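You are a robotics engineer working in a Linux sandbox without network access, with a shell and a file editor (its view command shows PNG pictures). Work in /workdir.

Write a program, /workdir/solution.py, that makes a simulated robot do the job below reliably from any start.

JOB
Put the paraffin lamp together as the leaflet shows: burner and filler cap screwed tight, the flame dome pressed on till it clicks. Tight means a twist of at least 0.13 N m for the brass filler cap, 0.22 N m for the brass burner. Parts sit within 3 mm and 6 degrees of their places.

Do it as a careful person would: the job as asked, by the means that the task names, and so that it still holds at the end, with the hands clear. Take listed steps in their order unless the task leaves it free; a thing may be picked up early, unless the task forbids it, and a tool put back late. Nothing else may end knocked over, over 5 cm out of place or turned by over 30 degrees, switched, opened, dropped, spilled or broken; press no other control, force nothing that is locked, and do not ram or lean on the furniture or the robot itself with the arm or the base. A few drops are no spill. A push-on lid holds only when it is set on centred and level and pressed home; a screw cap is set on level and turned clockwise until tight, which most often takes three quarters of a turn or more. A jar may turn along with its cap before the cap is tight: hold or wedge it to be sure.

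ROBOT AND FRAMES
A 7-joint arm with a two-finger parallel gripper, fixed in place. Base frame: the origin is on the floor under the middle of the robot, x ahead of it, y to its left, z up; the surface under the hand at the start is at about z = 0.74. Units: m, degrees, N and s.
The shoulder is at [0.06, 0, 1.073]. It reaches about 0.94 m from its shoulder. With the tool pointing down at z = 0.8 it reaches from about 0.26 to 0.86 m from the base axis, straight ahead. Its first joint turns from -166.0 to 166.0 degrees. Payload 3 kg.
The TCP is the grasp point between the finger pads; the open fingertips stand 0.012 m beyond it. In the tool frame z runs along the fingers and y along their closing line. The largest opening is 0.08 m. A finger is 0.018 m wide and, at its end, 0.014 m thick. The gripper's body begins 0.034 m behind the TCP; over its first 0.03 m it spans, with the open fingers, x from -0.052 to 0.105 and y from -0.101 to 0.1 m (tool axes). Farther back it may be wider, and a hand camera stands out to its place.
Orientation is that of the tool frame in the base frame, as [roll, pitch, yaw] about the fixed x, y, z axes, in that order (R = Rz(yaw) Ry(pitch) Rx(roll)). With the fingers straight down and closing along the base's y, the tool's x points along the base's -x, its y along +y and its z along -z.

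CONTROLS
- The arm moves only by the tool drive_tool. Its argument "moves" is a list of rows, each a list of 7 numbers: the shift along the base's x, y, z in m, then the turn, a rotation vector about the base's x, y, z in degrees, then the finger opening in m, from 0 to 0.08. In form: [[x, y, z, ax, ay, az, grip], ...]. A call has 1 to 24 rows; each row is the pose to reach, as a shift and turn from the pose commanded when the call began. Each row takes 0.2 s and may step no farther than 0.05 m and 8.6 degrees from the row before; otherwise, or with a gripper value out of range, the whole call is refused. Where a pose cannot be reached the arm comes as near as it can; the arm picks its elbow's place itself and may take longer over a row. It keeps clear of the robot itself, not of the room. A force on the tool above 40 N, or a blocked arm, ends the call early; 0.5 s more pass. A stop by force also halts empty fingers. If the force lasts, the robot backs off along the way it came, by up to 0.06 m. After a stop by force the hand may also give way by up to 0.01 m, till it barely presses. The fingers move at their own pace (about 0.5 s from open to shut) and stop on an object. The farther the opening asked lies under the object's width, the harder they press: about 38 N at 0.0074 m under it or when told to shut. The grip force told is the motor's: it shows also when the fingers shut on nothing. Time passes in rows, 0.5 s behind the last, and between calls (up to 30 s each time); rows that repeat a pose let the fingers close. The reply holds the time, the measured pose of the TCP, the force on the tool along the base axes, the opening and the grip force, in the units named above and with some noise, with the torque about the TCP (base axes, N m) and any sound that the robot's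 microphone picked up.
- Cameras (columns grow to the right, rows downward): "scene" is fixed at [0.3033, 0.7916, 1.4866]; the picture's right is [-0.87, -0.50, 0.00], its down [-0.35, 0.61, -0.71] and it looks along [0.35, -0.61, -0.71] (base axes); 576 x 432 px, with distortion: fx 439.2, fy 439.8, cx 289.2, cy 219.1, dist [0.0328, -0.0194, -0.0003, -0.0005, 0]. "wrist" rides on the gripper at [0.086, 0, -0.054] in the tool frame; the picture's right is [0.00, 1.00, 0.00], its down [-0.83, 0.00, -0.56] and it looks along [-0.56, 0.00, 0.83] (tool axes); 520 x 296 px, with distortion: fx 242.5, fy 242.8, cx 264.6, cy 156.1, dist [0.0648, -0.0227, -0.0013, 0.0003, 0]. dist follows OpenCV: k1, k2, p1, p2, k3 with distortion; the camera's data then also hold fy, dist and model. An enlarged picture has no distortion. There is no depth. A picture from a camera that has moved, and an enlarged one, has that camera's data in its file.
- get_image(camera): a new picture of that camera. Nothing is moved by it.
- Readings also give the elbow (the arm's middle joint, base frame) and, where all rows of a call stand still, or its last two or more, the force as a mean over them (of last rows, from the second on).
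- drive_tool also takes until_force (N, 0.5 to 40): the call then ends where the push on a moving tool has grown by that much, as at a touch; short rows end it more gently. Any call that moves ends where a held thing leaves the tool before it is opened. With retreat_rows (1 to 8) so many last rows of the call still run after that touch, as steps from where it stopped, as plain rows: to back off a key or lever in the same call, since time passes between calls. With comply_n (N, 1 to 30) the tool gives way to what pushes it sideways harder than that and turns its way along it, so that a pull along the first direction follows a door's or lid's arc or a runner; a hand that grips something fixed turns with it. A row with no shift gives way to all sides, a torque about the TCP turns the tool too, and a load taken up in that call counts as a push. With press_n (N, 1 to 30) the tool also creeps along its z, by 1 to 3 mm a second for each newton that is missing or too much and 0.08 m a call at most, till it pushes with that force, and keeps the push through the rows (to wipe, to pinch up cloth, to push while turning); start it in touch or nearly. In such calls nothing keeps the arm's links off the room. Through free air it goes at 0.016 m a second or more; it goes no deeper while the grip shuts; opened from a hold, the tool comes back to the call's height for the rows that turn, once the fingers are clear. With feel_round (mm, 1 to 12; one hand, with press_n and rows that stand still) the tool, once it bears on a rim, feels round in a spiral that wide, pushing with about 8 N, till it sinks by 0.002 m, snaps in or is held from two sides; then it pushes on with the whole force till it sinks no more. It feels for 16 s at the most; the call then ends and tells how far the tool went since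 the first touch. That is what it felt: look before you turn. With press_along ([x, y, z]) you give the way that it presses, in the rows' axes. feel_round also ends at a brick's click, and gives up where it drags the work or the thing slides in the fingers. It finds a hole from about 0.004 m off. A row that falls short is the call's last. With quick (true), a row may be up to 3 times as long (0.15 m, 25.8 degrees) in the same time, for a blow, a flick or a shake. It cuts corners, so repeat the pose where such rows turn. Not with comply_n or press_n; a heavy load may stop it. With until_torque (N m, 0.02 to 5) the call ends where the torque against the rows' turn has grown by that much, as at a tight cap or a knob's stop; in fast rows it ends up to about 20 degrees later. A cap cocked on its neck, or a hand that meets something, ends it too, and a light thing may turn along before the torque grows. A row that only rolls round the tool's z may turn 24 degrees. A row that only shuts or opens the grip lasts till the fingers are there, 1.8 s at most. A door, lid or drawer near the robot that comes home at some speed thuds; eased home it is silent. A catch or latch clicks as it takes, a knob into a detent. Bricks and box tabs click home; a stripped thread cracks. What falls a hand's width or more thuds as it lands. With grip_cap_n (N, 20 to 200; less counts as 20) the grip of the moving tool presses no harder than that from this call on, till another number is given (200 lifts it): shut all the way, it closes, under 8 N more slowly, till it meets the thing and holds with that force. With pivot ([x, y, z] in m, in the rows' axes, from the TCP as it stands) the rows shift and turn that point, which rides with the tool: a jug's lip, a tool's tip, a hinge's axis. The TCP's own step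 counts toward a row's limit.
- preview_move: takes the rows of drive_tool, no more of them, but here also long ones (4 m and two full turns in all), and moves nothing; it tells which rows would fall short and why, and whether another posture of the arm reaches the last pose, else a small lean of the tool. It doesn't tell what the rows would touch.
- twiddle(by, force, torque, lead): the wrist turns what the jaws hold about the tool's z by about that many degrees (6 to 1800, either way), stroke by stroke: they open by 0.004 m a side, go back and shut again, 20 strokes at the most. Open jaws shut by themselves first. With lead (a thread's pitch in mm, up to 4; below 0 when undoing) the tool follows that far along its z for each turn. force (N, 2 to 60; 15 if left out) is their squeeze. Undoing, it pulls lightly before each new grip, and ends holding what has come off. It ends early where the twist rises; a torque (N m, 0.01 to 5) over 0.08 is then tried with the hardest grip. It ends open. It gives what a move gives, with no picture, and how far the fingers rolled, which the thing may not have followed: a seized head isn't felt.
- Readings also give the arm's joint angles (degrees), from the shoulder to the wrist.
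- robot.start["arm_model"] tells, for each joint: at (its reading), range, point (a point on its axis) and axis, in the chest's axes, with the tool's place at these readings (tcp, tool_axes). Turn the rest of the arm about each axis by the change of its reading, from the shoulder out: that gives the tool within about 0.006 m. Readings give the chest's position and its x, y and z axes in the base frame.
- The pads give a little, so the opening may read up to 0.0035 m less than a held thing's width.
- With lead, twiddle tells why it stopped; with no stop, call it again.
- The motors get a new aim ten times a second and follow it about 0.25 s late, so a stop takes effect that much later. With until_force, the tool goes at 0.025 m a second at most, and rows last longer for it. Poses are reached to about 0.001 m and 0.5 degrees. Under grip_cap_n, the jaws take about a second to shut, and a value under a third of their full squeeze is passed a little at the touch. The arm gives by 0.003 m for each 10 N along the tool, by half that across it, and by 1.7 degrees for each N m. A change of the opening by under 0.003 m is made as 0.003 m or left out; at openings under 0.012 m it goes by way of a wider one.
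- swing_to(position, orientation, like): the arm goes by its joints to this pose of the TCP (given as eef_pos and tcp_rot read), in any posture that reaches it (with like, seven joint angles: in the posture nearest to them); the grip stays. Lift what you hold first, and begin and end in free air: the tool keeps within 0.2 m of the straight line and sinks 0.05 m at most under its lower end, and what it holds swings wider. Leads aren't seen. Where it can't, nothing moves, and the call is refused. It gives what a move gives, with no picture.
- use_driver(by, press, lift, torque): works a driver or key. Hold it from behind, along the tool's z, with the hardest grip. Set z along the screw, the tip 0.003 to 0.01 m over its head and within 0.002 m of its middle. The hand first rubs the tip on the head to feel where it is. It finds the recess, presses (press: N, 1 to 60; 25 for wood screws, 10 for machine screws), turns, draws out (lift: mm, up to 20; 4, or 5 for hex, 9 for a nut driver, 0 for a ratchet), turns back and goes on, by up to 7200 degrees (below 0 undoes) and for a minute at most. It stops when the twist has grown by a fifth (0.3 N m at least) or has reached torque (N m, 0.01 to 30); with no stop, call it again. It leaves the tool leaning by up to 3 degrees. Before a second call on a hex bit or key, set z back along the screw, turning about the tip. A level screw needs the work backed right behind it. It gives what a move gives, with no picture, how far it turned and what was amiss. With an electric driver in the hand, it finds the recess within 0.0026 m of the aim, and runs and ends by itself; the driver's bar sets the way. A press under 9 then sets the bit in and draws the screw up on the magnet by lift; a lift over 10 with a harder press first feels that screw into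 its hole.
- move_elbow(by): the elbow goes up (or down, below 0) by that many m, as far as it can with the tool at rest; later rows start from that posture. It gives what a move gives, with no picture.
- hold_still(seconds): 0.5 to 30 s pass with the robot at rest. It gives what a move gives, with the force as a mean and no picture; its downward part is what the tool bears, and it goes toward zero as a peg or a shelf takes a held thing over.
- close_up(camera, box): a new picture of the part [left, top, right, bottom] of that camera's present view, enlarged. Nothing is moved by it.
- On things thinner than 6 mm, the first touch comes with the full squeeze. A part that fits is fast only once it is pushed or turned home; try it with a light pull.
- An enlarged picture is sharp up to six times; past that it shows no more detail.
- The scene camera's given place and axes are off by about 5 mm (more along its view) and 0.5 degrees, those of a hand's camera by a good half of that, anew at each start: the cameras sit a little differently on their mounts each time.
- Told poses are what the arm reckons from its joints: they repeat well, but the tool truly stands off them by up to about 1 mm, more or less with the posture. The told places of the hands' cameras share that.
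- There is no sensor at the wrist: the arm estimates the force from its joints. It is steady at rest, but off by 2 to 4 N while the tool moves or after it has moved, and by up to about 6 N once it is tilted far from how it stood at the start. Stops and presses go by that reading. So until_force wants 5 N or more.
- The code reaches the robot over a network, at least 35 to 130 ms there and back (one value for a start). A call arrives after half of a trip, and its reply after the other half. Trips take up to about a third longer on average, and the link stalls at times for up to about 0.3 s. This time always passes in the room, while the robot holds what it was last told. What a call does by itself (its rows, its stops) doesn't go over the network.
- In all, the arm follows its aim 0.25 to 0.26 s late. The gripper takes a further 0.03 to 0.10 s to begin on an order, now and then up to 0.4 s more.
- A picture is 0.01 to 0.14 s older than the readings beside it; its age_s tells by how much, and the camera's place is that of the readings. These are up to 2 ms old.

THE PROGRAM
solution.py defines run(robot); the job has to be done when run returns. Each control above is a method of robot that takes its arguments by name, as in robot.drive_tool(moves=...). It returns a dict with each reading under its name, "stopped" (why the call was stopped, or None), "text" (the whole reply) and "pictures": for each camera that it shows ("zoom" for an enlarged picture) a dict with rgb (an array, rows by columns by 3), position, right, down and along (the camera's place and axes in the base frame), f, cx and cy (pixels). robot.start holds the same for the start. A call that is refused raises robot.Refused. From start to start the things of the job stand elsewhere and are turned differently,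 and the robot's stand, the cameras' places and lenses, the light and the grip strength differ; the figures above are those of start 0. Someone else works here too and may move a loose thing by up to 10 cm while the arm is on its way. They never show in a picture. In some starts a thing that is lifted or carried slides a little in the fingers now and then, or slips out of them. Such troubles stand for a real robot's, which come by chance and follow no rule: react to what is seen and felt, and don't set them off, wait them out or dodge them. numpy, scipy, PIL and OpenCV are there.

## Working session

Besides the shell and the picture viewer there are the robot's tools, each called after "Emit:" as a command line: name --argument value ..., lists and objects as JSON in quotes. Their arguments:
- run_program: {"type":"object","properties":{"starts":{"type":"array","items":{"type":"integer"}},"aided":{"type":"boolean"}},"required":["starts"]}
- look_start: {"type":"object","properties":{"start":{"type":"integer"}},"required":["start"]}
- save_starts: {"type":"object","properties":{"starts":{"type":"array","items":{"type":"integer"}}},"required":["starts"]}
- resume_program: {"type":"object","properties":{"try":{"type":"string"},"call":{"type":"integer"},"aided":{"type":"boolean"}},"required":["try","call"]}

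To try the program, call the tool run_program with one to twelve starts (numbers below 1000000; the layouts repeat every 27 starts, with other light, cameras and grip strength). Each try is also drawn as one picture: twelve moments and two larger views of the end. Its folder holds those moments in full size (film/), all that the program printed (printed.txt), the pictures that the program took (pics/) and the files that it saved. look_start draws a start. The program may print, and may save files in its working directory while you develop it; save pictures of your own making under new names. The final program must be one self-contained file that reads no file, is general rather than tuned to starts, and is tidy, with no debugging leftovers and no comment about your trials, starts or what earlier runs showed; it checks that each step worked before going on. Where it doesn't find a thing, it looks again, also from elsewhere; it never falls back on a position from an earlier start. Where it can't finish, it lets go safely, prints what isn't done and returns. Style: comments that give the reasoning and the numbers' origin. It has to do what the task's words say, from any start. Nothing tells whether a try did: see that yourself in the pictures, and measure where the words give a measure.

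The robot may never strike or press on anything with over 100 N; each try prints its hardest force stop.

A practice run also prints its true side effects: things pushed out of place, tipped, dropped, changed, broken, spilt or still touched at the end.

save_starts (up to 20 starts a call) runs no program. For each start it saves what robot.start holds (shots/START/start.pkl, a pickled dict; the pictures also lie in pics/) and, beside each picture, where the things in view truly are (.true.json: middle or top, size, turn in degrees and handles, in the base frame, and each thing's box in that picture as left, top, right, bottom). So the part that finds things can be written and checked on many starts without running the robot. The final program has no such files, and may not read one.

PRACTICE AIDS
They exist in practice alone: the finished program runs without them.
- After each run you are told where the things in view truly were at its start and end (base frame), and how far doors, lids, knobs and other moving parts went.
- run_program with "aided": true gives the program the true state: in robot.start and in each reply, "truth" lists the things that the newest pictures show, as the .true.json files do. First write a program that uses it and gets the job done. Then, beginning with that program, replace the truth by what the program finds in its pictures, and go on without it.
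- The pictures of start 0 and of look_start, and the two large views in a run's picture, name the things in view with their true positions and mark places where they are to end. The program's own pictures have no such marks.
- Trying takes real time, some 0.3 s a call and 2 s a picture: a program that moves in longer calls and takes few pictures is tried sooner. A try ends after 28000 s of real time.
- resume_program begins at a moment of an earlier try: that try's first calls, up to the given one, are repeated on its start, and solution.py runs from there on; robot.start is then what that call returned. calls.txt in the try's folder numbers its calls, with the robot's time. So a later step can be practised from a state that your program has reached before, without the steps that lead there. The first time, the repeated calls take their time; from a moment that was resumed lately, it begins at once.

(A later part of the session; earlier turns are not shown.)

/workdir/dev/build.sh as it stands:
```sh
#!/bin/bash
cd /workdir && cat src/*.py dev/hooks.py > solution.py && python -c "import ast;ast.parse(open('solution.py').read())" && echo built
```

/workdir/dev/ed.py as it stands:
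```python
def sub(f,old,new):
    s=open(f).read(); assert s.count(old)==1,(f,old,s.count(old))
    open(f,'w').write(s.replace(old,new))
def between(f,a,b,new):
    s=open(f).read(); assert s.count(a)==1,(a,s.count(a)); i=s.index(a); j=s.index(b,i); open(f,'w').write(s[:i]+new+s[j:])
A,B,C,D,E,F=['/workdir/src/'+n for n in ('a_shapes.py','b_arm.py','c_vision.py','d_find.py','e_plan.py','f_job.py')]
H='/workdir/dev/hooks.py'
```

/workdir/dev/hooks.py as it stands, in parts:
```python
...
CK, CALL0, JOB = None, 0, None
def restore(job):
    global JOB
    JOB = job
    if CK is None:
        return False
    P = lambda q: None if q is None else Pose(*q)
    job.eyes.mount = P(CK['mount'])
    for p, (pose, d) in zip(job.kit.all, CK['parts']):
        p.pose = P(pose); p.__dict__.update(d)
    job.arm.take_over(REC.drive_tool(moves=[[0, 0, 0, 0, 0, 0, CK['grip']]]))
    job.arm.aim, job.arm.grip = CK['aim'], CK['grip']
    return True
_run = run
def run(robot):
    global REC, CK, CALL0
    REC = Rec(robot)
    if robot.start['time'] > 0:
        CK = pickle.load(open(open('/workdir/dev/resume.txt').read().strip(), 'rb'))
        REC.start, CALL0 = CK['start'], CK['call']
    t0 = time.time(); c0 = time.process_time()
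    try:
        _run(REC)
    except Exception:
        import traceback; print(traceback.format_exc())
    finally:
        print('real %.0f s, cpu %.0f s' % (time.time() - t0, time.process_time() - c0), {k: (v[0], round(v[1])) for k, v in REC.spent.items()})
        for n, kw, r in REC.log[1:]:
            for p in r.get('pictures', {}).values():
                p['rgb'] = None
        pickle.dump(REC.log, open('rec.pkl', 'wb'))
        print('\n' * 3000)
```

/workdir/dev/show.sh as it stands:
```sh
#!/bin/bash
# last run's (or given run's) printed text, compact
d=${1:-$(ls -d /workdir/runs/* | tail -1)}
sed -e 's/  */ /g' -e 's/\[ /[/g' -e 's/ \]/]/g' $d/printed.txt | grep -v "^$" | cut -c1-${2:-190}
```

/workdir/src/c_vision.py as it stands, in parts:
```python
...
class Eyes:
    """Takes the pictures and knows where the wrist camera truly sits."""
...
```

```bash
cd /workdir && python - <<'E'
import sys; sys.path.insert(0,'dev')
from ed import *
sub(H,"    job.arm.aim, job.arm.grip = CK['aim'], CK['grip']\n","    job.arm.aim, job.arm.grip = job.arm.aim if CK['aim'] is None else CK['aim'], CK['grip']\n")
sub(H,"_run = run\n",'''EVENTS = []
_take, _pano = Eyes.take, Eyes.panorama
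def _tk(self, *a, **k):
    v = _take(self, *a, **k); v.tag = len(REC.log) - 1; TAKEN.append(v.tag); return v
def _pn(self):
    v = _pano(self); v.tag = TAKEN[-9:]; return v
TAKEN = []
Eyes.take, Eyes.panorama = _tk, _pn
def _event(cls, name):
    f = getattr(cls, name)
    def g(self, *a, **k):
        P = lambda q: None if q is None else (q.p.copy(), q.R)
        enc = lambda x: x.name if isinstance(x, Part) else ('views', [v.tag for v in x]) if isinstance(x, list) and x and isinstance(x[0], View) else x
        j = JOB
        e = dict(kind=name, args=[enc(x) for x in a], kw=k, mount=P(j.eyes.mount), held=j.arm.held and j.arm.held.name, in_hand=P(j.arm.in_hand), seen=P(j.seen),
                 parts=[(P(p.pose), dict(on_lamp=p.on_lamp, fell=p.fell, missed=list(p.missed))) for p in j.kit.all], aim=j.arm.aim, grip=j.arm.grip)
        EVENTS.append(e)
        try:
            return f(self, *a, **k)
        finally:
            e.update(last=TAKEN[-1], truth={n: t[0] for n, t in REC.T.items()}, after=[P(p.pose) for p in j.kit.all])
    setattr(cls, name, g)
for _c, _n in ((Finder, 'study'), (Finder, 'find'), (Job, 'measure'), (Job, 'check_held'), (Job, 'height_left')):
    _event(_c, _n)
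_run = run
''')
sub(H,"        pickle.dump(REC.log, open('rec.pkl', 'wb'))\n","        pickle.dump(REC.log, open('rec.pkl', 'wb'))\n        pickle.dump((REC.start, EVENTS), open('events.pkl', 'wb'))\n")
E
cat > dev/mkck.py <<'E'
"""mkck.py run ckname call [index x y z]: a checkpoint for another call, hand empty"""
import sys,pickle,numpy as np
run,name,call=sys.argv[1:4]
ck=pickle.load(open('%s/ck_%s.pkl'%(run,name),'rb'))
ck['call']=int(call); ck['aim']=None; ck['grip']=0.08
for p in ck['parts']: p[1].pop('doubted',None)
if len(sys.argv)>4:
    k=int(sys.argv[4]); ck['parts'][k]=((np.array(list(map(float,sys.argv[5:8]))),np.eye(3)),ck['parts'][k][1])
pickle.dump(ck,open('/workdir/dev/ck.pkl','wb')); open('/workdir/dev/resume.txt','w').write('/workdir/dev/ck.pkl')
E
dev/build.sh; sed -n 100,108p runs/020_start0/calls.txt; python dev/mkck.py runs/020_start0 red_washer 105 14 0.6226 0.1226 0.820
python - <<'E'
import pickle,numpy as np
ck=pickle.load(open('/workdir/dev/ck.pkl','rb'))
p=ck['parts'][8]; print(p[0][0]); ck['parts'][8]=((np.array([0.5465,-0.006,0.754]),np.eye(3)),p[1])
pickle.dump(ck,open('/workdir/dev/ck.pkl','wb'))
E
```

```text
built
100 105.8 s close_up
101 105.9 s close_up
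102 109.6 s drive_tool
103 110.8 s drive_tool
104 112.3 s drive_tool
105 113.7 s drive_tool
106 116.0 s drive_tool
107 116.0 s close_up
108 116.1 s close_up
[ 0.54806964 -0.00704958  0.74218445]
```

Emit:
resume_program --try "020_start0" --call 105 --aided true

```text
start 0: the program ran to its end; ended at 937 s after 815 calls; force stops 1, the hardest at 40 N; side effects: none; picture: runs/021_start0/film.png
truly, at the start (base frame, m): paraffin lamp tank middle [0.576, 0.15, 0.787], turned -31.0 degrees; small red washer middle [0.79, -0.194, 0.742], turned 175.0 degrees; wick tube middle [0.744, 0.155, 0.777], turned 153.0 degrees; cork washer middle [0.546, -0.006, 0.756], turned -119.0 degrees; shade ring middle [0.819, -0.036, 0.747], turned -170.0 degrees; chimney holder middle [0.506, 0.504, 0.748], turned 43.0 degrees; glass chimney middle [0.768, 0.318, 0.81], turned 162.0 degrees; lamp shade middle [0.572, -0.291, 0.789], turned -150.0 degrees; brass filler cap middle [0.666, -0.118, 0.748], turned -85.0 degrees; brass burner middle [0.676, 0.44, 0.757], turned -138.0 degrees; steel flame dome middle [0.8, 0.166, 0.751], turned 50.0 degrees; wick block middle [0.58, 0.3, 0.763], turned -90.0 degrees; washer board middle [0.533, -0.028, 0.747], turned -119.0 degrees
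truly, at the end (base frame, m): paraffin lamp tank middle [0.577, 0.151, 0.787], turned -47.0 degrees; shade ring middle [0.577, 0.15, 0.851], turned -100.0 degrees; chimney holder middle [0.578, 0.15, 0.856], turned -10.0 degrees; glass chimney middle [0.578, 0.15, 0.922], turned -136.0 degrees; lamp shade middle [0.578, 0.15, 0.897], turned -94.0 degrees; steel flame dome middle [0.577, 0.151, 0.869], turned 67.0 degrees; washer board middle [0.533, -0.028, 0.747], turned -119.0 degrees
```

```bash
cd /workdir; dev/show.sh | grep -v " find " | head -250
```

```text
== red washer call 106 t=114.5
#112/4 study red washer 0.91 [622.8 123. 827.8] moved [0.2 0.4 7.8] tilt 17.0 T[622,123] y-83 t17 z823
 #10 MOVED small red washer [0.622, 0.123, 0.83] t17 -> [0.622, 0.123, 0.822] t0, tcp [0.6224, 0.1229, 0.837] t=128.5
#115/4 pushed [-0.1 0.3 0.9 0. -0.1 0.1] [1.4, -0.1, 0.5] T[622,123] y-91 t0 z820
#124/8 study red washer 0.90 [622.3 122.8 819.8] moved [-0.1 0.2 -0.3] tilt 1.6 T[622,123] y-91 t0 z820
== filler cap call 124 t=139.0
#133/12 study filler cap 0.83 [666.9 -119. 739.7] moved [0.9 -0.9 -0.9] tilt 1.7 T[666,-118] y-85 t0 z740
#133/12 grasp filler cap [666.9 -119. 754.7 -41.1 -0. 0.]
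#136/13 measure filler cap [667.3 -118.6 739.9] moved [0.5 0.3 0.] share 0.69 T[666,-118] y-85 t0 z740
#141/14 measure filler cap [667.3 -118.5 739.6] moved [-0.3 0.3 -0.] share 0.86 T[666,-118] y-85 t0 z740
#142/14 gripped 24.1 22.3 [0.7 0.3 0.2 0.1 0. 0.]
#144/15 measure filler cap [668.1 -118.1 739.6] moved [0.8 0.4 0.] share 0.86 T[667,-118] y-85 t1 z740
#144/15 in hand [-0.3 -0.2 15.4] seen [0.1 0.1 -0.1] [-0.9 -0.3 0.]
#147/16 held filler cap [-0.3 0. 0.3] [-0.2 0.2 -0.] share 1.00 was 0.95 o 24.1 [667.2 -118.6] 769.3 T[666,-117] y-85 t1 z769
#150/17 held filler cap [-0.4 -0. 0.3] [-0. -0.2 0.] share 0.93 was 0.88 o 24.1 [622.4 122.7] 858.7 T[621,122] y8 t1 z859
#151/18 measure filler neck [622.7 122.4 820.1] moved [0.2 -0.2 0.] share 0.97 
#154/19 held filler cap [-0.3 -0.1 0.2] [0.1 -0.2 0.] share 0.93 was 0.84 o 24.1 [622.4 122.9] 837.6 T[621,122] y8 t1 z838
#154/19 over [-0.2 0.4 -0.4 -0.2 0. 0.2] T[621,122] y8 t1 z838 
#155/19 down [0.2 0.7 4. -0.2 0.1 0.2] [0.7, -0.4, -0.2] T[622,122] y8 t0 z828
#164/23 study filler cap 0.83 [622.8 122. 828.4] moved [0.1 -0.4 -0.1] tilt 2.3 T[622,122] y8 t0 z828
#164/23 sweep 212.2720200643987 -97.72797993560128
#168/24 measure filler cap [622.4 121.9 828.4] moved [-0.4 -0.2 -0.] share 0.88 T[622,122] y8 t0 z828
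#172/25 left 4.07 [-0. -0.] share 0.76 T[622,122] y8 t0 z828 T[577,150] y-31 t0 z740
#177/25 stroke 310 [-0.6 0.7 -1.4] [-1.5, -0.1, 4.4] 19.0 T[622,122] y58 t0 z827 T[577,150] y-31 t0 z740
#180/26 left 2.79 [0.1 -0.] share 0.75 T[622,122] y58 t0 z827 T[577,150] y-31 t0 z740
#185/26 stroke 310 [-0.5 0.6 -1.5] [-2.8, 0.2, 4.2] 19.2 T[622,122] y108 t0 z826 T[577,150] y-32 t0 z740
#188/27 left 1.31 [0. 0.] share 0.70 T[622,122] y108 t0 z826 T[577,150] y-32 t0 z740
#193/27 stroke 310 [-0.3 0.7 -1.6] [-2.3, 2.9, 3.2] 18.5 T[622,122] y158 t0 z825 T[577,150] y-32 t0 z740
#196/28 left 0.11 [0.1 -0.] share 0.65 T[622,122] y158 t0 z825 T[577,150] y-32 t0 z740
== down filler cap call 196 t=226.4
#197/28 sweep 212.22560462445057 -97.77439537554943
#203/28 stroke 120 [0.1 -0.2 -0.9] [-2.8, -0.4, 11.8] 38.1 T[622,122] y38 t0 z824 T[577,150] y-32 t0 z740
#210/28 stroke 120 [-0.2 -1.7 -2.3] [-2.9, -6.4, 12.7] 37.7 T[622,122] y8 t0 z824 T[577,150] y-32 t0 z740
 #108 twiddle t=262.7 p=[0.6223, 0.1217, 0.837] F=[0.6, 1.5, -1.1] o=0.0382 g=0.0 | fingers rolled: 0.0 / strokes: 2 / stopped: the twist at the wrist rose to the torque asked for
#215/29 left -0.33 [0.2 -0.] share 0.66 T[622,122] y9 t0 z824 T[577,150] y-32 t0 z740
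== wick tube call 218 t=266.9
#224/33 study wick tube 0.81 [745. 154.7 739.2] moved [1.3 -0.2 0.] tilt 0.2 T[744,155] y153 t0 z740
#224/33 grasp wick tube [745. 154.7 797.2 -17.3 -0. 0.]
#226/34 measure wick tube [745.4 154.6 740.2] moved [0.9 -0.3 0.] share 0.85 T[744,155] y153 t0 z740
#230/35 measure wick tube [745.2 154.4 739.7] moved [-0.7 0. -0.] share 0.85 T[744,155] y153 t0 z740
#231/35 gripped 11.799999999999999 31.0 [-0.4 0.3 -0.2 0.3 -0. 0.]
#233/36 measure wick tube [745.3 154.6 739.7] moved [0.1 0.2 0.] share 0.92 T[744,155] y153 t0 z740
#233/36 in hand [-0.3 -0.3 58.1] seen [0.3 -0. -0.7] [0.1 -0.6 -0.]
#235/37 held wick tube [0.1 0. -0.1] [-0. -0.1 -0.] share 0.92 was 0.90 o 11.8 [745.7 154.6] 770.4 T[745,155] y153 t0 z770
#238/38 held wick tube [0.2 0.1 -0.2] [-0. -0.2 -0.] share 0.92 was 0.90 o 11.8 [576.8 149.9] 859.2 T[576,149] y-135 t0 z859
#239/39 measure tank [577.6 149.5 740.] moved [0.5 -0.4 -0.] share 0.91 T[577,150] y-32 t0 z740
#242/40 held wick tube [0.2 0.1 -0.2] [-0.1 -0.1 -0.] share 0.90 was 0.89 o 11.8 [577.7 149.1] 837.6 T[577,149] y-135 t0 z838
#245/41 held wick tube [-0.1 0.2 0.8] [-0.1 1.1 -0.] share 0.75 was 0.71 o 11.8 [577.7 149.3] 809.8 T[577,149] y-135 t0 z810
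#245/41 over [0.1 -0.1 -0.2 -0.2 0.1 -0.1] T[577,149] y-135 t0 z810 T[577,150] y-32 t0 z740
#246/41 down [0.5 0. -0.1 0.2 0. -0.1] [1.1, 1.5, 1.7] T[577,149] y-135 t0 z794
#254/45 study wick tube 0.81 [578. 148.9 793.4] moved [0.4 -0.6 -0.6] tilt 0.1 T[577,149] y-135 t0 z794
== cork washer call 254 t=307.7
#260/49 study cork washer 0.85 [546.6 -6.4 753.2] moved [0.1 -0.4 -0.8] tilt 0.4 T[546,-6] y-119 t0 z754
#260/49 grasp cork washer [546.6 -6.4 765.6 69.3 0. 0.]
#263/50 measure cork washer [546.3 -6.2 753.4] moved [-0.2 0.3 0.] share 0.89 T[546,-6] y-119 t0 z754
#266/50 touch True [0.3 -0.2 0.8 0.1 -0. 0.1]
#269/51 measure cork washer [546.4 -6.2 753.6] moved [0.2 0.4 0.] share 0.90 T[546,-6] y-119 t0 z754
#270/51 gripped 40.5 17.7 [-0. 0.1 0.9 0. 0. 0.1]
#272/52 measure cork washer [546.8 -6.2 753.6] moved [0.5 -0. 0.] share 0.86 T[546,-6] y-120 t0 z754
#272/52 in hand [-0.7 -0.2 13.1] seen [0.1 0. -0.1] [-0.1 0.1 -0.]
#275/53 held cork washer [0.1 -0. -0.1] [0.1 0.1 -0.] share 0.79 was 0.79 o 40.5 [546.5 -5.2] 784.0 T[546,-6] y-120 t0 z784
#278/54 held cork washer [0.1 0. -0.1] [-0. 0.1 -0.] share 0.83 was 0.83 o 40.5 [577.5 149.6] 893.0 T[577,149] y-93 t0 z893
#279/55 measure tank [577.7 149.7 740.] moved [0.1 0.2 -0.] share 0.92 T[577,150] y-32 t0 z740
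#282/56 held cork washer [0.1 0. -0.] [0. 0.1 -0.] share 0.86 was 0.85 o 40.5 [578.1 149.7] 873.3 T[578,149] y-93 t0 z873
#285/57 held cork washer [0.1 -0. -0.1] [0.1 0.1 -0.] share 0.80 was 0.77 o 40.5 [577.7 149.5] 836.1 T[577,148] y-93 t0 z836
#285/57 over [0. -0.2 0.1 -0.2 -0.1 0.1] T[577,148] y-93 t0 z836 T[577,150] y-32 t0 z740
#286/57 down [0.1 0.3 3.7 -0.2 -0.1 0.2] [0.8, 1.6, 1.1] T[577,150] y-96 t9 z821
#295/61 study cork washer 0.94 [578.1 150. 819.9] moved [0.4 0.3 -0.] tilt 0.3 T[577,150] y-96 t0 z820
== burner call 295 t=349.7
#303/65 study burner 0.83 [676.6 440. 739.4] moved [0.7 -1.8 1.4] tilt 0.2 T[676,440] y-138 t0 z740
#303/65 grasp burner [676.6 440. 773.9 105.5 0. 0.]
#306/66 measure burner [676.6 440.2 740.] moved [-0.2 0.6 0.] share 0.94 T[676,440] y-138 t0 z740
#311/67 measure burner [676.3 440.1 740.1] moved [-0.3 -0. -0.] share 0.90 T[676,440] y-138 t0 z740
#312/67 gripped 27.599999999999998 27.0 [-0. -0.4 -0.5 -0.3 -0.2 0.1]
#314/68 measure burner [676.8 440.2 740.1] moved [0.5 0. -0.] share 0.79 T[676,441] y-138 t0 z740
#314/68 in hand [-1.4 -0.2 33.7] seen [-0.6 -0. 0.6] [0. 0.2 -0.]
#317/69 held burner [0. -0.1 -0.] [0.1 0. -0.] share 0.96 was 0.92 o 27.6 [676.5 441.4] 770.9 T[676,441] y-138 t0 z770
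#320/70 held burner [0.1 -0. -0.1] [0.1 0.1 -0.] share 0.96 was 0.98 o 27.6 [577.7 150.] 893.8 T[577,150] y-167 t0 z894
#321/71 measure tank [577.9 149.6 740.] moved [0.2 -0. -0.] share 0.94 T[577,150] y-32 t0 z740
#324/72 held burner [0.1 -0.1 -0.] [0.1 0.1 -0.] share 0.98 was 0.98 o 27.6 [578.4 149.7] 872.3 T[578,149] y-167 t0 z872
#327/73 held burner [0.1 -0.1 -0.1] [0.1 -0. -0.] share 0.96 was 0.95 o 27.6 [577.7 149.2] 839.5 T[577,149] y-167 t0 z839
#327/73 over [-0.2 -0.5 -0.4 -0.1 0.1 -0.2] T[577,149] y-167 t0 z839 T[577,150] y-32 t0 z740
#328/73 down [-0.1 0.4 6.2 -0. 0.2 -0.2] [-1.6, 2.0, 2.6] T[577,150] y-167 t0 z830
#336/77 study burner 0.83 [577.6 149.7 830.] moved [-0.2 0. 0.1] tilt 0.3 T[577,150] y-167 t0 z830
#336/77 sweep 216.11411669148052 -93.88588330851948
#340/78 measure burner [577.7 149.4 830.] moved [0. -0.2 0.] share 0.90 T[577,150] y-167 t0 z830
#344/79 left 5.45 [-0.1 0.1] share 0.85 T[577,150] y-167 t0 z830 T[577,150] y-32 t0 z740
#349/79 stroke 310 [-0.3 1.4 -2.1] [-0.7, 6.4, 2.5] 17.7 T[577,150] y-109 t0 z828 T[577,150] y-32 t0 z740
#352/80 left 4.06 [0.2 -0.1] share 0.88 T[577,150] y-109 t0 z828 T[577,150] y-32 t0 z740
#357/80 stroke 310 [-0.5 0.8 -3.4] [-3.5, 1.9, 6.7] 19.7 T[577,150] y-47 t0 z827 T[577,150] y-32 t0 z740
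#360/81 left 2.67 [0.2 -0.1] share 0.78 T[577,150] y-47 t0 z827 T[577,150] y-32 t0 z740
#365/81 stroke 310 [-0.4 0.5 -2.4] [-2.5, 1.0, 2.5] 19.1 T[577,150] y-128 t0 z826 T[577,150] y-32 t0 z740
#368/82 left 2.00 [0.2 -0.1] share 0.82 T[577,150] y-128 t0 z826 T[577,150] y-32 t0 z740
#373/82 stroke 310 [-0.4 0.2 -2.4] [-3.6, 1.3, 3.5] 19.2 T[577,150] y110 t0 z825 T[577,150] y-32 t0 z740
#376/83 left 1.52 [0.4 -0.1] share 0.76 T[577,150] y110 t0 z826 T[577,150] y-32 t0 z740
#381/83 stroke 310 [-0.5 0.4 -2.5] [-1.9, 0.0, 4.3] 19.8 T[577,150] y26 t0 z825 T[577,150] y-32 t0 z740
#384/84 left 1.13 [0.4 -0.1] share 0.76 T[577,150] y26 t0 z825 T[577,150] y-32 t0 z740
#389/84 stroke 310 [-0.1 0.7 -2.7] [-3.2, 1.3, 2.9] 18.9 T[577,150] y-67 t0 z825 T[577,150] y-32 t0 z740
#392/85 left 0.65 [0.4 -0.1] share 0.79 T[577,150] y-67 t0 z825 T[577,150] y-32 t0 z740
#397/85 stroke 197 [-0.2 0.2 -1.5] [-3.4, 2.0, 4.3] 18.9 T[577,150] y-134 t0 z824 T[577,150] y-32 t0 z740
#400/86 left 0.12 [0.4 -0.1] share 0.77 T[577,150] y-134 t0 z824 T[577,150] y-32 t0 z740
== down burner call 400 t=490.8
#401/86 sweep 211.0979998812927 86.09799988129271
 #301 drive_tool t=501.6 p=[0.5788, 0.149, 0.845] F=[2.2, 0.7, -2.2] o=0.0409 g=38.0 | stopped in row 9: the force on the tool passed its limit at 40 N (the readings are from after the stop)
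 #301 MOVED small red washer [0.622, 0.122, 0.822] t0 -> [0.614, 0.114, 0.822] t0, tcp [0.5788, 0.149, 0.845] t=501.6
 #301 MOVED brass filler cap [0.623, 0.122, 0.832] t0 -> [0.614, 0.113, 0.832] t0, tcp [0.5788, 0.149, 0.845] t=501.6
#406/86 stroke 118 [1.1 -0.4 -2.1] [2.2, 0.7, -2.2] 38.0 T[577,151] y171 t0 z824 T[577,151] y-45 t0 z740
#413/86 stroke 118 [-0.4 0.4 -0.3] [1.0, -0.1, 3.5] 32.1 T[577,151] y169 t0 z824 T[577,151] y-47 t0 z740
 #311 twiddle t=526.0 p=[0.5773, 0.1494, 0.8483] F=[1.9, 1.3, -2.0] o=0.0614 g=0.0 | fingers rolled: 0.0 / strokes: 2 / stopped: the twist at the wrist rose to the torque asked for
#418/87 left 0.61 [0.1 0.1] share 0.57 T[577,151] y169 t0 z824 T[577,151] y-47 t0 z740
== shade ring call 421 t=530.0
#426/91 study shade ring 0.80 [820.1 -35.7 739.7] moved [-1. -1.3 2.] tilt 0.2 T[819,-36] y-170 t0 z740
#426/91 grasp shade ring [783.8 -92.3 756.4 -32.7 -0. 0.]
#429/92 measure shade ring [820.2 -35.8 740.] moved [0.4 -0.1 0.] share 0.79 T[819,-36] y-170 t0 z740
#434/93 measure shade ring [820.2 -36. 739.9] moved [-0.2 -0.2 -0.] share 0.82 T[819,-36] y-170 t0 z740
#435/93 gripped 2.5 37.8 [0.3 -0.2 0.2 0.1 -0.1 0.1]
#437/94 measure shade ring [821.6 -35.8 739.9] moved [1.4 0.2 0.] share 0.43 T[823,-37] y-173 t0 z740
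Looking again: the shade ring is not where it was.
#474/94 filler [630.9 149.6 820.] [0. 0.]
#520/94 filler [630.9 149.6 820.] [0. 0.]
#565/94 filler [630.9 149.6 820.] [0. 0.]
#572/98 study shade ring 0.79 [823.1 -37.3 739.3] moved [-0.3 -0.8 -0.7] tilt 0.2 T[823,-37] y-173 t0 z740
#572/98 grasp shade ring [786.7 -93.9 756. -32.8 -0. 0.]
#574/99 measure shade ring [823.3 -37.8 739.8] moved [0.6 -0.4 0.] share 0.78 T[823,-37] y-173 t0 z740
#579/100 measure shade ring [823.3 -37.9 739.9] moved [0.2 -0.1 0.] share 0.83 T[823,-37] y-173 t0 z740
#580/100 gripped 1.3 37.7 [0.2 -0.1 0.3 0.1 -0. -0.3]
#582/101 measure shade ring [824.7 -38.7 739.9] moved [1.3 -0.8 0.] share 0.40 T[827,-41] y-178 t0 z740
Looking again: the shade ring is not where it was.
#619/101 filler [630.9 149.6 820.] [0. 0.]
#664/101 filler [630.9 149.6 820.] [0. 0.]
#710/101 filler [630.9 149.6 820.] [0. 0.]
#717/105 study shade ring 0.79 [827.8 -40.7 739.8] moved [-0.3 -1. -0.2] tilt 0.3 T[827,-41] y-178 t0 z740
#717/105 grasp shade ring [791.1 -97. 756.5 -33. -0. 0.]
#719/106 measure shade ring [827.8 -41.1 739.9] moved [0.2 -0.4 0.] share 0.79 T[827,-41] y-178 t0 z740
#724/107 measure shade ring [827.8 -41. 739.9] moved [0. 0. 0.] share 0.82 T[827,-41] y-178 t0 z740
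#725/107 gripped 0.9 37.7 [0.3 -0.1 0.3 -0.3 0.2 0.3]
#727/108 measure shade ring [828.9 -42. 739.9] moved [1.1 -1. 0.] share 0.83 T[828,-42] y-179 t0 z740
#727/108 in hand [-1. 66.5 17.] seen [-0. 0. -0.] [-0.1 -0. -0.]
#730/109 held shade ring [-0. -0.1 0.7] [0.5 0.1 0.] share 0.83 was 0.53 o 0.9 [829.2 -42.7] 769.3 T[829,-42] y-180 t1 z768
#730/109 SLID
#733/110 held shade ring [0. -0.1 0.2] [0.2 -0. 0.] share 0.84 was 0.76 o 0.9 [578.7 149.8] 894.2 T[578,149] y-100 t0 z894
#734/111 measure burner [577.8 150.8 824.] moved [-0.1 1.2 -0.] share 0.88 T[577,151] y169 t0 z824
#737/112 held shade ring [0. -0.1 0.2] [0.2 -0. 0.] share 0.83 was 0.74 o 0.9 [578. 150.4] 872.7 T[577,150] y-100 t0 z872
#737/112 over [0.1 -0.5 -0.3 -0.1 0. 0.1] T[577,150] y-100 t0 z872 T[577,151] y169 t0 z824
#739/112 down [0. -0.5 -0.3 -0.1 0.1 -0.] [1.1, 0.3, 0.2] T[577,150] y-100 t0 z844
#748/116 study shade ring 0.80 [577.7 150.4 843.3] moved [-0.1 -0.4 -0.7] tilt 0.2 T[577,150] y-100 t0 z844
== chimney holder call 748 t=740.0
#756/120 study chimney holder 0.87 [506.3 504. 738.9] moved [0.5 -0.5 -1.1] tilt 0.2 T[506,504] y43 t0 z740
#756/120 grasp chimney holder [506.3 504. 752.7 118.5 0. 0.]
#759/121 measure chimney holder [506.5 504.4 739.7] moved [-0.2 0.9 0.] share 0.87 T[506,504] y43 t0 z740
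#764/122 measure chimney holder [506.5 504.3 739.6] moved [0.1 -0.2 -0.] share 0.88 T[506,504] y43 t0 z740
#765/122 gripped 54.9 22.6 [0.1 -0.3 0.5 0.1 0.2 -0.2]
#767/123 measure chimney holder [506.7 504.7 739.6] moved [0.2 0.4 0.] share 0.87 T[506,504] y43 t0 z740
#767/123 in hand [-1.5 -0.3 14.4] seen [0.3 -0. -0.2] [0. 0.2 0.]
#770/124 held chimney holder [-0.1 -0. -0.] [0. -0.2 -0.] share 0.86 was 0.86 o 54.9 [506.2 505.2] 769.2 T[506,504] y43 t0 z770
#773/125 held chimney holder [0. 0. -0.1] [0. -0. -0.] share 0.88 was 0.87 o 54.9 [578.2 150.5] 894.5 T[577,149] y-9 t0 z895
#774/126 measure burner [578. 151. 824.] moved [0.2 0.2 -0.] share 0.94 T[577,151] y169 t0 z824
#777/127 held chimney holder [0. 0. -0.1] [0. -0.1 -0.] share 0.85 was 0.87 o 54.9 [578. 150.5] 872.7 T[577,150] y-10 t0 z873
#777/127 over [-0. -0.4 -0.2 -0.2 -0.2 0.] T[577,150] y-10 t0 z873 T[577,151] y169 t0 z824
#778/127 down [0.4 0.2 -0.7 -0.2 -0.1 0.1] [1.0, 0.1, 2.0] T[578,150] y-10 t0 z848
#787/131 study chimney holder 0.89 [578.4 150. 847.7] moved [0.4 -1. -0.3] tilt 0.3 T[578,150] y-10 t0 z848
== flame dome call 787 t=781.1
#793/135 study flame dome 0.86 [801.2 165.2 739.5] moved [2.1 -0.8 -0.5] tilt 0.2 T[800,166] y50 t0 z740
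#793/135 grasp flame dome [801.2 165.2 759. 42.6 0. 0.]
#796/136 measure flame dome [801.2 165.3 739.8] moved [0.2 0.3 0.] share 0.94 T[800,166] y50 t0 z740
#801/137 measure flame dome [801.3 165.3 739.8] moved [0.1 -0. -0.] share 0.97 T[800,166] y50 t0 z740
#802/137 gripped 31.2 22.2 [0.3 -0.2 0.2 -0.2 -0. 0.1]
#804/138 measure flame dome [802. 164.7 739.8] moved [0.7 -0.5 0.] share 1.00 T[801,165] y50 t0 z740
#804/138 in hand [-0.6 -0.3 19.9] seen [0.1 -0.1 -0.1] [0.4 0.1 0.]
#807/139 held flame dome [0. 0. -0.] [-0. 0. 0.] share 0.96 was 0.96 o 31.2 [801.7 165.4] 769.7 T[801,165] y50 t0 z770
#810/140 held flame dome [0.1 -0. 0.] [0.1 0.2 0.] share 0.99 was 0.98 o 31.2 [577.6 151.2] 894.2 T[577,151] y64 t0 z894
#811/141 measure burner [577.8 150.8 824.] moved [-0.1 -0.2 -0.] share 0.90 T[577,151] y169 t0 z824
#814/142 held flame dome [0.1 -0. -0.] [0. 0.1 0.] share 1.00 was 1.00 o 31.2 [578.2 150.8] 873.3 T[577,150] y63 t0 z873
#814/142 over [0.4 0.1 0.3 -0.2 0.1 0.] T[577,150] y63 t0 z873 T[577,151] y169 t0 z824
#815/142 down [-0.3 0.3 1.4 -0.2 0.2 0.] [1.6, 0.0, 1.2] T[577,151] y67 t0 z860
#824/146 study flame dome 0.81 [577.5 150.6 859.5] moved [-0.3 -0.1 -0.1] tilt 0.5 T[577,151] y68 t0 z860
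 #723 drive_tool t=829.5 p=[0.5779, 0.1505, 0.893] F=[-1.8, -1.1, 4.1] o=0.0 g=28.1 | heard: snap
#828/146 pressed [0.1 -0.3 1. -0.1 -0.1 0.] [-1.8, -1.1, 4.1]
#837/150 study flame dome 0.80 [577.9 150.8 858.3] moved [0.4 0.2 -1.2] tilt 0.6 T[577,151] y67 t0 z858
== glass chimney call 837 t=839.8
#842/154 study glass chimney 0.66 [768.5 317.4 739.3] moved [1.2 -0.3 -0.7] tilt 0.1 T[768,318] y162 t0 z740
#842/154 grasp glass chimney [768.5 317.4 864.3 -5.9 -0. 0.]
#845/155 measure glass chimney [768.7 317.4 739.7] moved [0.4 -0. 0.] share 0.75 T[768,318] y162 t0 z740
#850/156 measure glass chimney [768.8 317.6 739.8] moved [0.1 0.2 0.] share 0.80 T[768,318] y162 t0 z740
#851/156 gripped 38.4 19.4 [0.3 0.6 0.5 0.2 -0.2 0.1]
#853/157 measure glass chimney [768.7 317.3 739.8] moved [-0.1 -0.3 0.] share 0.80 T[768,318] y162 t0 z740
#853/157 in hand [-0.2 0.1 125.5] seen [0.2 -0.2 -0.3] [0.1 -0. 0.]
#855/158 held glass chimney [-0. -0. 0.] [0. 0. -0.] share 0.76 was 0.75 o 38.4 [768.2 317.2] 769.5 T[767,318] y162 t0 z769
#858/159 held glass chimney [0.3 0.2 0.] [-0.1 0.1 -0.] share 0.78 was 0.77 o 38.4 [577.8 150.1] 898.7 T[577,150] y-136 t0 z899
#859/160 measure chimney holder [578.5 149.9 848.] moved [0.1 -0.1 -0.] share 0.85 T[578,150] y-10 t0 z848
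#862/161 held glass chimney [0.3 0.2 0.] [-0. 0.1 -0.] share 0.79 was 0.79 o 38.4 [578.2 150.3] 877.8 T[577,150] y-136 t0 z878
#862/161 over [-0.1 0.2 -0.1 -0.2 0.2 -0.] T[577,150] y-136 t0 z878 T[578,150] y-10 t0 z848
#863/161 down [0.4 0.2 -0.2 -0.2 0.2 -0.1] [0.9, 0.5, 0.9] T[578,150] y-136 t0 z852
#872/165 study glass chimney 0.76 [578.2 148.8 851.4] moved [-0.3 -1.1 -0.6] tilt 0.3 T[578,150] y-136 t0 z852
== shade call 872 t=880.0
#878/169 study shade 0.90 [573.2 -291.4 739.7] moved [0.1 -0.2 -0.3] tilt 0.0 T[572,-291] y-150 t0 z740
#878/169 grasp shade [575.2 -289.7 833. 40.4 0. 60.]
#881/170 measure shade [573.3 -290.9 739.6] moved [0.1 0.5 -0.] share 0.87 T[572,-291] y-150 t0 z740
#886/171 measure shade [573.6 -291.1 739.6] moved [0.3 -0.2 -0.] share 0.93 T[572,-291] y-150 t0 z740
#887/171 gripped 55.9 23.0 [0.5 0.1 0.2 -0. -0.2 0.1]
#889/172 measure shade [574.1 -291.4 739.6] moved [0.4 -0.3 0.] share 0.89 T[573,-291] y-150 t0 z740
#889/172 in hand [-79.3 -0. 49.8] seen [0.2 0.3 0.] [-0.1 0.1 -0.2]
#894/173 held shade [0.2 0. 0.1] [-0. 0.1 -0.] share 0.92 was 0.92 o 55.9 [572.6 -291.9] 768.7 T[572,-291] y-150 t0 z770
#897/174 held shade [0.2 0. 0.1] [-0. 0.1 -0.] share 0.95 was 0.95 o 55.9 [577.3 151.2] 1017.0 T[577,151] y-94 t0 z1017
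#899/175 measure shade ring [577.2 150. 844.] moved [-0.5 -0.4 -0.] share 0.94 T[577,150] y-100 t0 z844
#902/176 held shade [0.1 0. 0.2] [-0. 0.1 -0.] share 0.94 was 0.94 o 55.9 [577.2 150.2] 995.9 T[577,150] y-94 t0 z996
#906/177 held shade [0.1 0. -0.] [-0. 0. -0.] share 0.75 was 0.75 o 55.9 [577.4 149.5] 864.2 T[577,150] y-94 t0 z864
#906/177 over [0.2 -0.3 0.2 0. 0. 0.2] T[577,150] y-94 t0 z864 T[577,150] y-100 t0 z844
#907/177 down [0.7 -0.1 -0.6 -0. -0. 0.2] [-1.9, 1.2, -4.1] T[578,150] y-94 t0 z848
#916/181 study shade 0.81 [578.2 149.5 847.4] moved [1.1 -0.5 -0.5] tilt 0.0 T[578,150] y-94 t0 z848
The lamp is put together.
real 921 s, cpu 106 s {'drive_tool': (260, 378), 'close_up': (486, 170), 'drive_tool/until_force': (50, 99), 'drive_tool/press_n': (14, 142), 'twiddle': (2, 29), 'move_elbow': (3, 2)}
```

```bash
cd /workdir && dev/show.sh | grep -E "find tank|filler \[" ; python - <<'E'
import pickle
L=pickle.load(open('runs/021_start0/rec.pkl','rb'))
for i in list(range(294,318)):
    n,kw,r=L[i]
    if n=='close_up': continue
    print(i,n,{k:v for k,v in kw.items() if k!='moves'},len(kw.get('moves',[])),r['time'],r['eef_pos'],r['tcp_rot'],r['force'],r['moment'],r['opening'],r['gripper_force'])
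import cv2,numpy as np
ids=[63,64,67,68,85,86,87,111,94]
ims=[cv2.resize(cv2.imread('runs/021_start0/ov/%03d.jpg'%i),(520,296)) for i in ids]
cv2.imwrite('dev/m1.png',np.vstack([np.hstack(ims[i:i+3]) for i in range(0,9,3)]))
E
```

```text
#474/94 find tank 0.37 (array([592.2, 145.2, 742.]), 0) T[577,151] y-47 t0 z740
#474/94 filler [630.9 149.6 820.] [0. 0.]
#520/94 find tank 0.38 (array([577.4, 151.9, 739.4]), 0) T[577,151] y-47 t0 z740
#520/94 filler [630.9 149.6 820.] [0. 0.]
#565/94 find tank 0.38 (array([577.4, 151.9, 739.4]), 0) T[577,151] y-47 t0 z740
#565/94 filler [630.9 149.6 820.] [0. 0.]
#619/101 find tank 0.34 (array([569.7, 133.7, 738.9]), 0) T[577,151] y-47 t0 z740
#619/101 filler [630.9 149.6 820.] [0. 0.]
#664/101 find tank 0.38 (array([578.2, 151.9, 739.2]), 0) T[577,151] y-47 t0 z740
#664/101 filler [630.9 149.6 820.] [0. 0.]
#710/101 find tank 0.38 (array([578.2, 151.9, 739.2]), 0) T[577,151] y-47 t0 z740
#710/101 filler [630.9 149.6 820.] [0. 0.]
296 drive_tool {} 2 491.8 [0.5775, 0.1496, 0.8576] [179.9, -0.2, 86.0] [1.2, 1.0, -2.4] [-0.18, 0.08, -0.17] 0.0503 0.0
297 drive_tool {} 3 493.0 [0.5781, 0.1487, 0.8572] [179.9, -0.2, 86.0] [0.4, 1.8, -2.5] [-0.35, -0.01, -0.21] 0.0503 0.1
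298 drive_tool {} 16 496.7 [0.578, 0.1489, 0.8578] [179.8, 0.0, 31.5] [0.5, 0.2, -1.3] [0.08, 0.08, -0.24] 0.0503 0.0
299 drive_tool {} 4 498.1 [0.5772, 0.1496, 0.8461] [179.9, 0.0, 31.0] [0.2, -0.1, -0.8] [0.1, 0.06, -0.11] 0.0503 0.0
300 drive_tool {} 2 499.2 [0.5773, 0.1494, 0.8463] [179.9, 0.0, 31.0] [-0.1, -1.1, 0.1] [-0.05, 0.22, -0.11] 0.0405 37.8
301 drive_tool {'press_n': 12, 'press_along': [0, 0, -1]} 9 501.6 [0.5788, 0.149, 0.845] [-179.9, -0.2, -49.3] [2.2, 0.7, -2.2] [-0.13, 0.27, -0.35] 0.0409 38.0
302 drive_tool {} 2 502.8 [0.5787, 0.149, 0.8449] [-179.9, -0.2, -49.3] [1.1, 0.3, -2.3] [0.08, 0.12, -0.25] 0.0498 0.1
303 drive_tool {} 4 504.1 [0.5773, 0.1494, 0.8582] [180.0, -0.2, -49.3] [0.6, -0.6, -2.2] [-0.02, 0.1, -0.28] 0.0498 0.0
304 drive_tool {} 5 505.7 [0.5782, 0.1496, 0.8582] [179.8, 0.1, 31.6] [0.1, -0.8, -1.3] [0.11, 0.01, -0.22] 0.0498 0.0
305 drive_tool {} 4 507.0 [0.5782, 0.15, 0.8518] [179.1, -0.1, 31.0] [-3.3, -1.0, 10.0] [-0.29, -0.22, -0.27] 0.0496 0.1
306 drive_tool {} 2 508.7 [0.5776, 0.151, 0.8514] [179.8, -0.1, 31.6] [-2.8, 0.5, 9.0] [0.25, 0.1, 0.25] 0.0405 38.2
307 drive_tool {'press_n': 12, 'press_along': [0, 0, -1]} 9 511.3 [0.5773, 0.1498, 0.8468] [-179.9, 0.2, -86.3] [1.0, -0.1, 3.5] [-0.03, 0.2, 0.02] 0.0405 32.1
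308 drive_tool {} 1 512.0 [0.5773, 0.1498, 0.8468] [-180.0, 0.2, -86.4] [3.5, 0.6, -4.4] [0.04, -0.14, -0.02] 0.0405 31.7
309 drive_tool {} 2 513.2 [0.5774, 0.1495, 0.8483] [180.0, 0.2, -86.9] [0.9, -0.1, -1.4] [0.16, 0.02, -0.23] 0.0503 0.1
310 drive_tool {} 3 514.3 [0.5774, 0.1494, 0.8482] [180.0, 0.2, -86.9] [0.9, -0.1, -1.5] [0.17, 0.02, -0.23] 0.0503 0.0
311 twiddle {'by': 7, 'force': 30, 'torque': 0.265, 'lead': 1.5} 0 526.0 [0.5773, 0.1494, 0.8483] [180.0, 0.2, -86.4] [1.9, 1.3, -2.0] [-0.03, 0.15, -0.11] 0.0614 0.0
314 drive_tool {} 2 527.1 [0.5773, 0.1494, 0.8483] [180.0, 0.2, -86.4] [1.8, 1.4, -2.0] [-0.03, 0.14, -0.11] 0.0684 0.0
315 drive_tool {} 6 528.8 [0.577, 0.1499, 0.9038] [180.0, 0.2, -86.4] [-0.4, 0.4, -2.9] [0.06, -0.06, -0.23] 0.0684 0.1
316 drive_tool {} 2 530.0 [0.577, 0.1499, 0.9038] [180.0, 0.2, -86.4] [-0.3, 0.5, -2.9] [0.07, -0.04, -0.23] 0.08 0.0
317 drive_tool {} 12 533.2 [0.8041, -0.0792, 0.8892] [180.0, 0.0, -112.7] [0.4, 0.5, -0.9] [-0.06, 0.08, -0.24] 0.08 0.0
```

View /workdir/dev/m1.png

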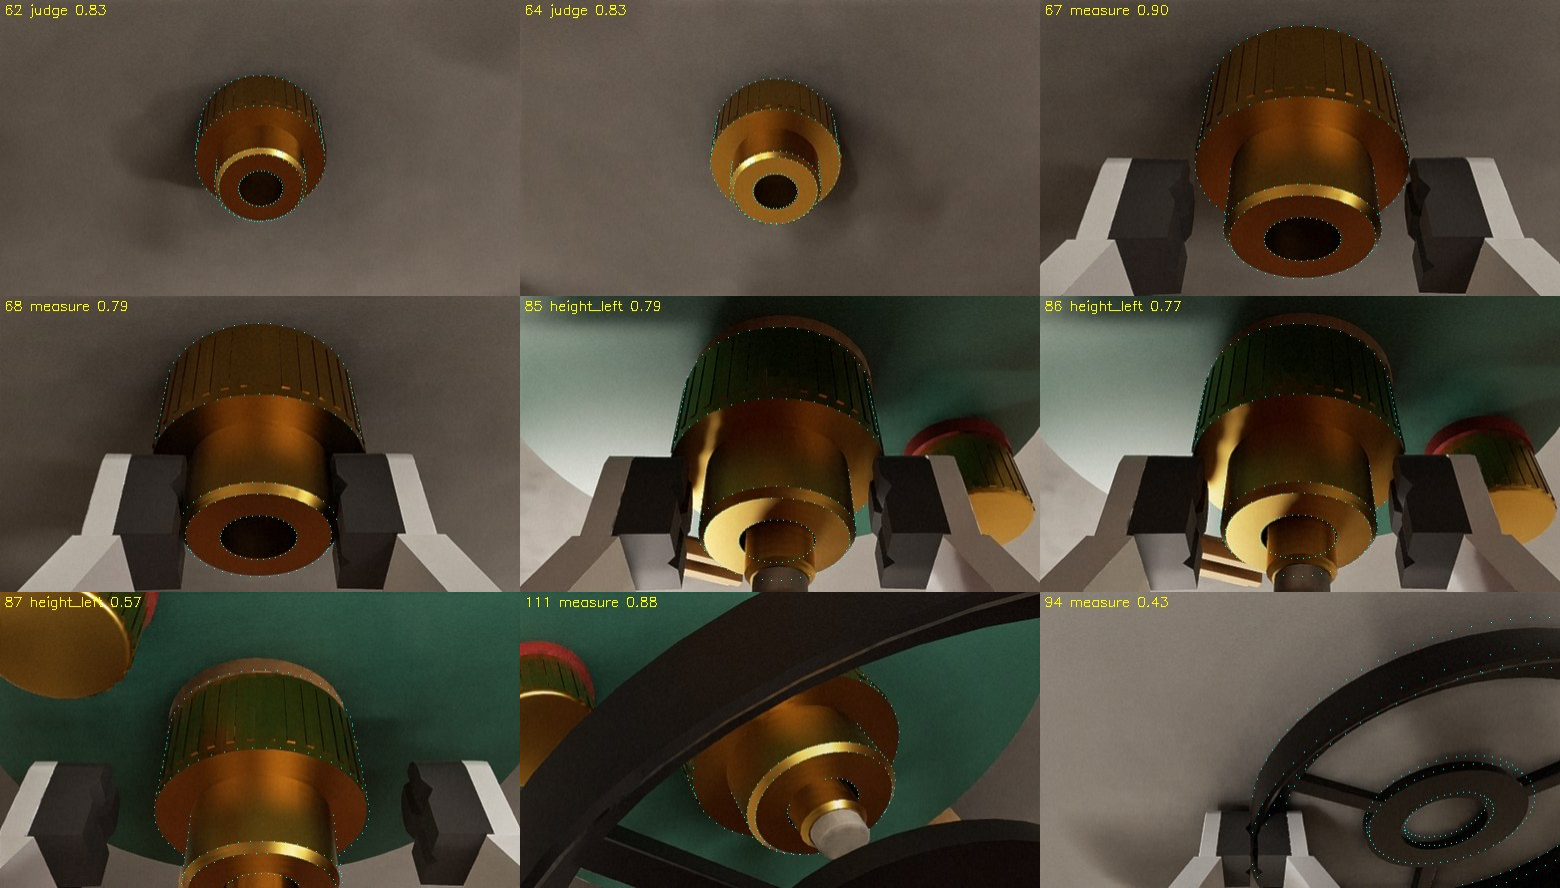

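```bash
cd /workdir && grep -n "def screw" -A62 dev/src_v1/*.py | cut -d- -f3- | cut -c1-170 | head -90; for r in 013 014 015 016; do echo == $r; dev/show.sh runs/${r}_start0 200 | grep -iE "twiddle|stroke|left " | head -24; done
```

```text
dev/src_v1/f_job.py:172:    def screw(self, part):
        arm, kit = self.arm, self.kit
        over = lambda low: part.pose.p + UP * (low + TIP)
        opening = part.width + 0.008
        high, low = self.planner.sweep(self.seat_of(part) + UP * (part.low + TIP), opening, [part, kit.tank, kit.filler, kit.red, kit.wick, kit.cork])
        dbg('sweep', high, low)
        left = self.height_left(part)
        arm.grip = opening
        arm.go(np.r_[over(part.low), arm.aim[3], 0, 0], 0.01)
        for _ in range(10):
            arc = min(high - low, left / PITCH * 360 + 40)
            arm.send(arm.rolls(low + arc))
            arm.go(np.r_[over(part.low), arm.aim[3], 0, 0], 0.01)
            arm.fingers(part.width - 0.004)
            r = arm.press(5, [arm.aim] * 3 + list(arm.rolls(low)))
            dbg('stroke %.0f' % arc, mm(arm.stance[:3] - over(part.low)), r['force'], r['gripper_force'])
            arm.fingers(opening)
            left = self.height_left(part)
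            if left < 0.3 * MM:
                break
        checkpoint(self, 'down ' + part.name)
        width, tips = (0.025, part.low) if part is kit.cap else (0.042, 0.011)
        arm.fingers(width + 0.008)
        high, low = self.planner.sweep(over(tips), width + 0.014, [part, kit.tank, kit.wick, kit.cork] + [kit.red, kit.filler] * (part is kit.cap))
        dbg('sweep', high, low)
        for _ in range(4):
            arm.go(np.r_[over(max(tips, part.low)), arm.aim[3], 0, 0], 0.01)
            arm.send(arm.rolls(high))
            arm.go(np.r_[over(tips), high, 0, 0], 0.01)
            r = arm.take_over(self.robot.twiddle(by=min(high - low, 80), force=30, torque=0.19 if part is kit.cap else 0.3, lead=PITCH / MM))
            arm.grip = arm.opening
            dbg('twiddled', mm(arm.stance - np.r_[over(tips), high, 0, 0]), tru(part), tru(kit.tank))
            if 'rose' in r['text']:
                break
        arm.go(raised(arm.aim, 0.055), 0.015)
        arm.trim()
        arm.fingers(OPEN)
        part.pose = Pose(self.seat_of(part))
        self.inspect(part)

    def place(self, part):
        arm, kit = self.arm, self.kit
        base = self.base_of(part)
        lamp = [p for p in kit.all if p.fitted]
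        drop = {kit.cork: 0.004, kit.cap: 0.0035, kit.burner: 0.0035}.get(part, -0.001)
        depth = part.entry - part.seat
        stances = self.upright(self.seat_of(part), self.planner.yaws(base.pose.p))
        best = self.planner.choose(stances, np.abs(stances[:, 3] - arm.linkage.polar(base.pose.p)[0] - 45) / 300, arm.opening + 0.008, depth + 0.025, but=lamp)
        if best is None:
            raise Trouble("no place")
        yaw = [stances[best, 3]]
        self.travel(raised(stances[best], depth + 0.025))
        self.measure_held()
        if base is kit.tank:
            view = self.eyes.zoom(base.pose.out(Shape.ring(0.013, 0.087, 8)[0]), 0.014)
            self.measure(base, 0.004, view=view)
        else:
            self.measure(base, 0.004)
        stance = self.upright(self.seat_of(part), yaw)[0]
        arm.go(raised(stance, depth + 0.004), 0.01)
        arm.trim()
        dbg('over', mm(arm.stance - arm.aim), tru(part), tru(base))
        ok = arm.feel(raised(stance, drop), 0.0015)
== 013
== 014
== 015
== 016
 [#92 ov61] left 4.18 [0.1 -0.1 0.] share 0.81 TRUE [622, 122] y-79 t0 z828 TRUE [576, 150] y-31 t0 z740
 [#98 ov61] stroke 310 [-0.3 -0. -1.4] [-3.8, -1.6, 4.3] 18.1
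 [#101 ov62] left 3.16 [0. -0. 0.] share 0.57 TRUE [622, 122] y-23 t0 z827 TRUE [577, 150] y-31 t0 z740
 [#106 ov62] stroke 310 [-0.1 0.9 -1.9] [-1.5, 0.9, 5.0] 17.9
 [#109 ov63] left 1.92 [0.1 -0.1 0.] share 0.70 TRUE [622, 122] y28 t0 z826 TRUE [577, 150] y-31 t0 z740
 [#114 ov63] stroke 310 [-0.3 0.3 -2.2] [-2.3, 1.9, 3.9] 19.2
 [#117 ov64] left 0.75 [0.2 -0. 0.] share 0.62 TRUE [622, 122] y77 t0 z825 TRUE [577, 150] y-31 t0 z740
 [#122 ov64] stroke 219 [0.1 -0.8 -3.4] [1.3, 0.1, 3.2] 19.3
 [#125 ov65] left 0.13 [0. -0. 0.] share 0.39 TRUE [622, 122] y-84 t0 z824 TRUE [577, 150] y-31 t0 z740
 #130 twiddle t=148.4 p=[0.6225, 0.1221, 0.8405] F=[0.2, 0.7, -0.8] M=[0.05, 0.09, -0.04] o=0.0378 g=0.1 | fingers rolled: 2.0 / strokes: 2 / stopped: the twist at the wrist rose to the torque asked f
 [#130 ov65] twiddled [0.1 -0.2 1.1 -11.7 0. 0.2] TRUE [622, 122] y-84 t0 z824 TRUE [577, 150] y-31 t0 z740
 [#224 ov94] left 5.57 [-0.3 -0. 0.] share 0.84 TRUE [577, 150] y-131 t0 z830 TRUE [577, 150] y-31 t0 z740
 [#230 ov94] stroke 310 [-0.5 1. -2.7] [-4.9, 3.5, 4.1] 19.5
 [#233 ov95] left 4.42 [-0.1 -0.1 0.] share 0.92 TRUE [577, 150] y-79 t0 z828 TRUE [577, 150] y-31 t0 z740
 [#238 ov95] stroke 310 [-0.6 1.4 -3.3] [-2.6, 3.4, 4.7] 18.8
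 [#241 ov96] left 2.65 [0. -0.1 0.] share 0.90 TRUE [577, 150] y-18 t0 z827 TRUE [577, 150] y-31 t0 z740
 [#246 ov96] stroke 310 [-0.5 0.4 -2.9] [-2.7, 1.5, 4.9] 18.8
 [#249 ov97] left 1.18 [0.1 -0.1 0.] share 0.85 TRUE [577, 150] y53 t0 z825 TRUE [577, 150] y-31 t0 z740
 [#254 ov97] stroke 310 [-0.3 -0.1 -3.3] [-6.1, -0.8, 6.7] 19.5
 [#257 ov98] left -0.05 [0.1 0. 0.] share 0.88 TRUE [577, 150] y-150 t0 z824 TRUE [577, 150] y-32 t0 z740
 #262 twiddle t=323.1 p=[0.5778, 0.1501, 0.8457] F=[1.5, -1.1, 0.1] M=[0.16, 0.24, -0.32] o=0.0635 g=0.1 | fingers rolled: 1.0 / strokes: 2 / stopped: the twist at the wrist rose to the torque asked f
 [#262 ov98] twiddled [-0.2 0.5 -1.4 -10.6 0. -0.2] TRUE [577, 150] y-151 t0 z824 TRUE [577, 150] y-33 t0 z740
```

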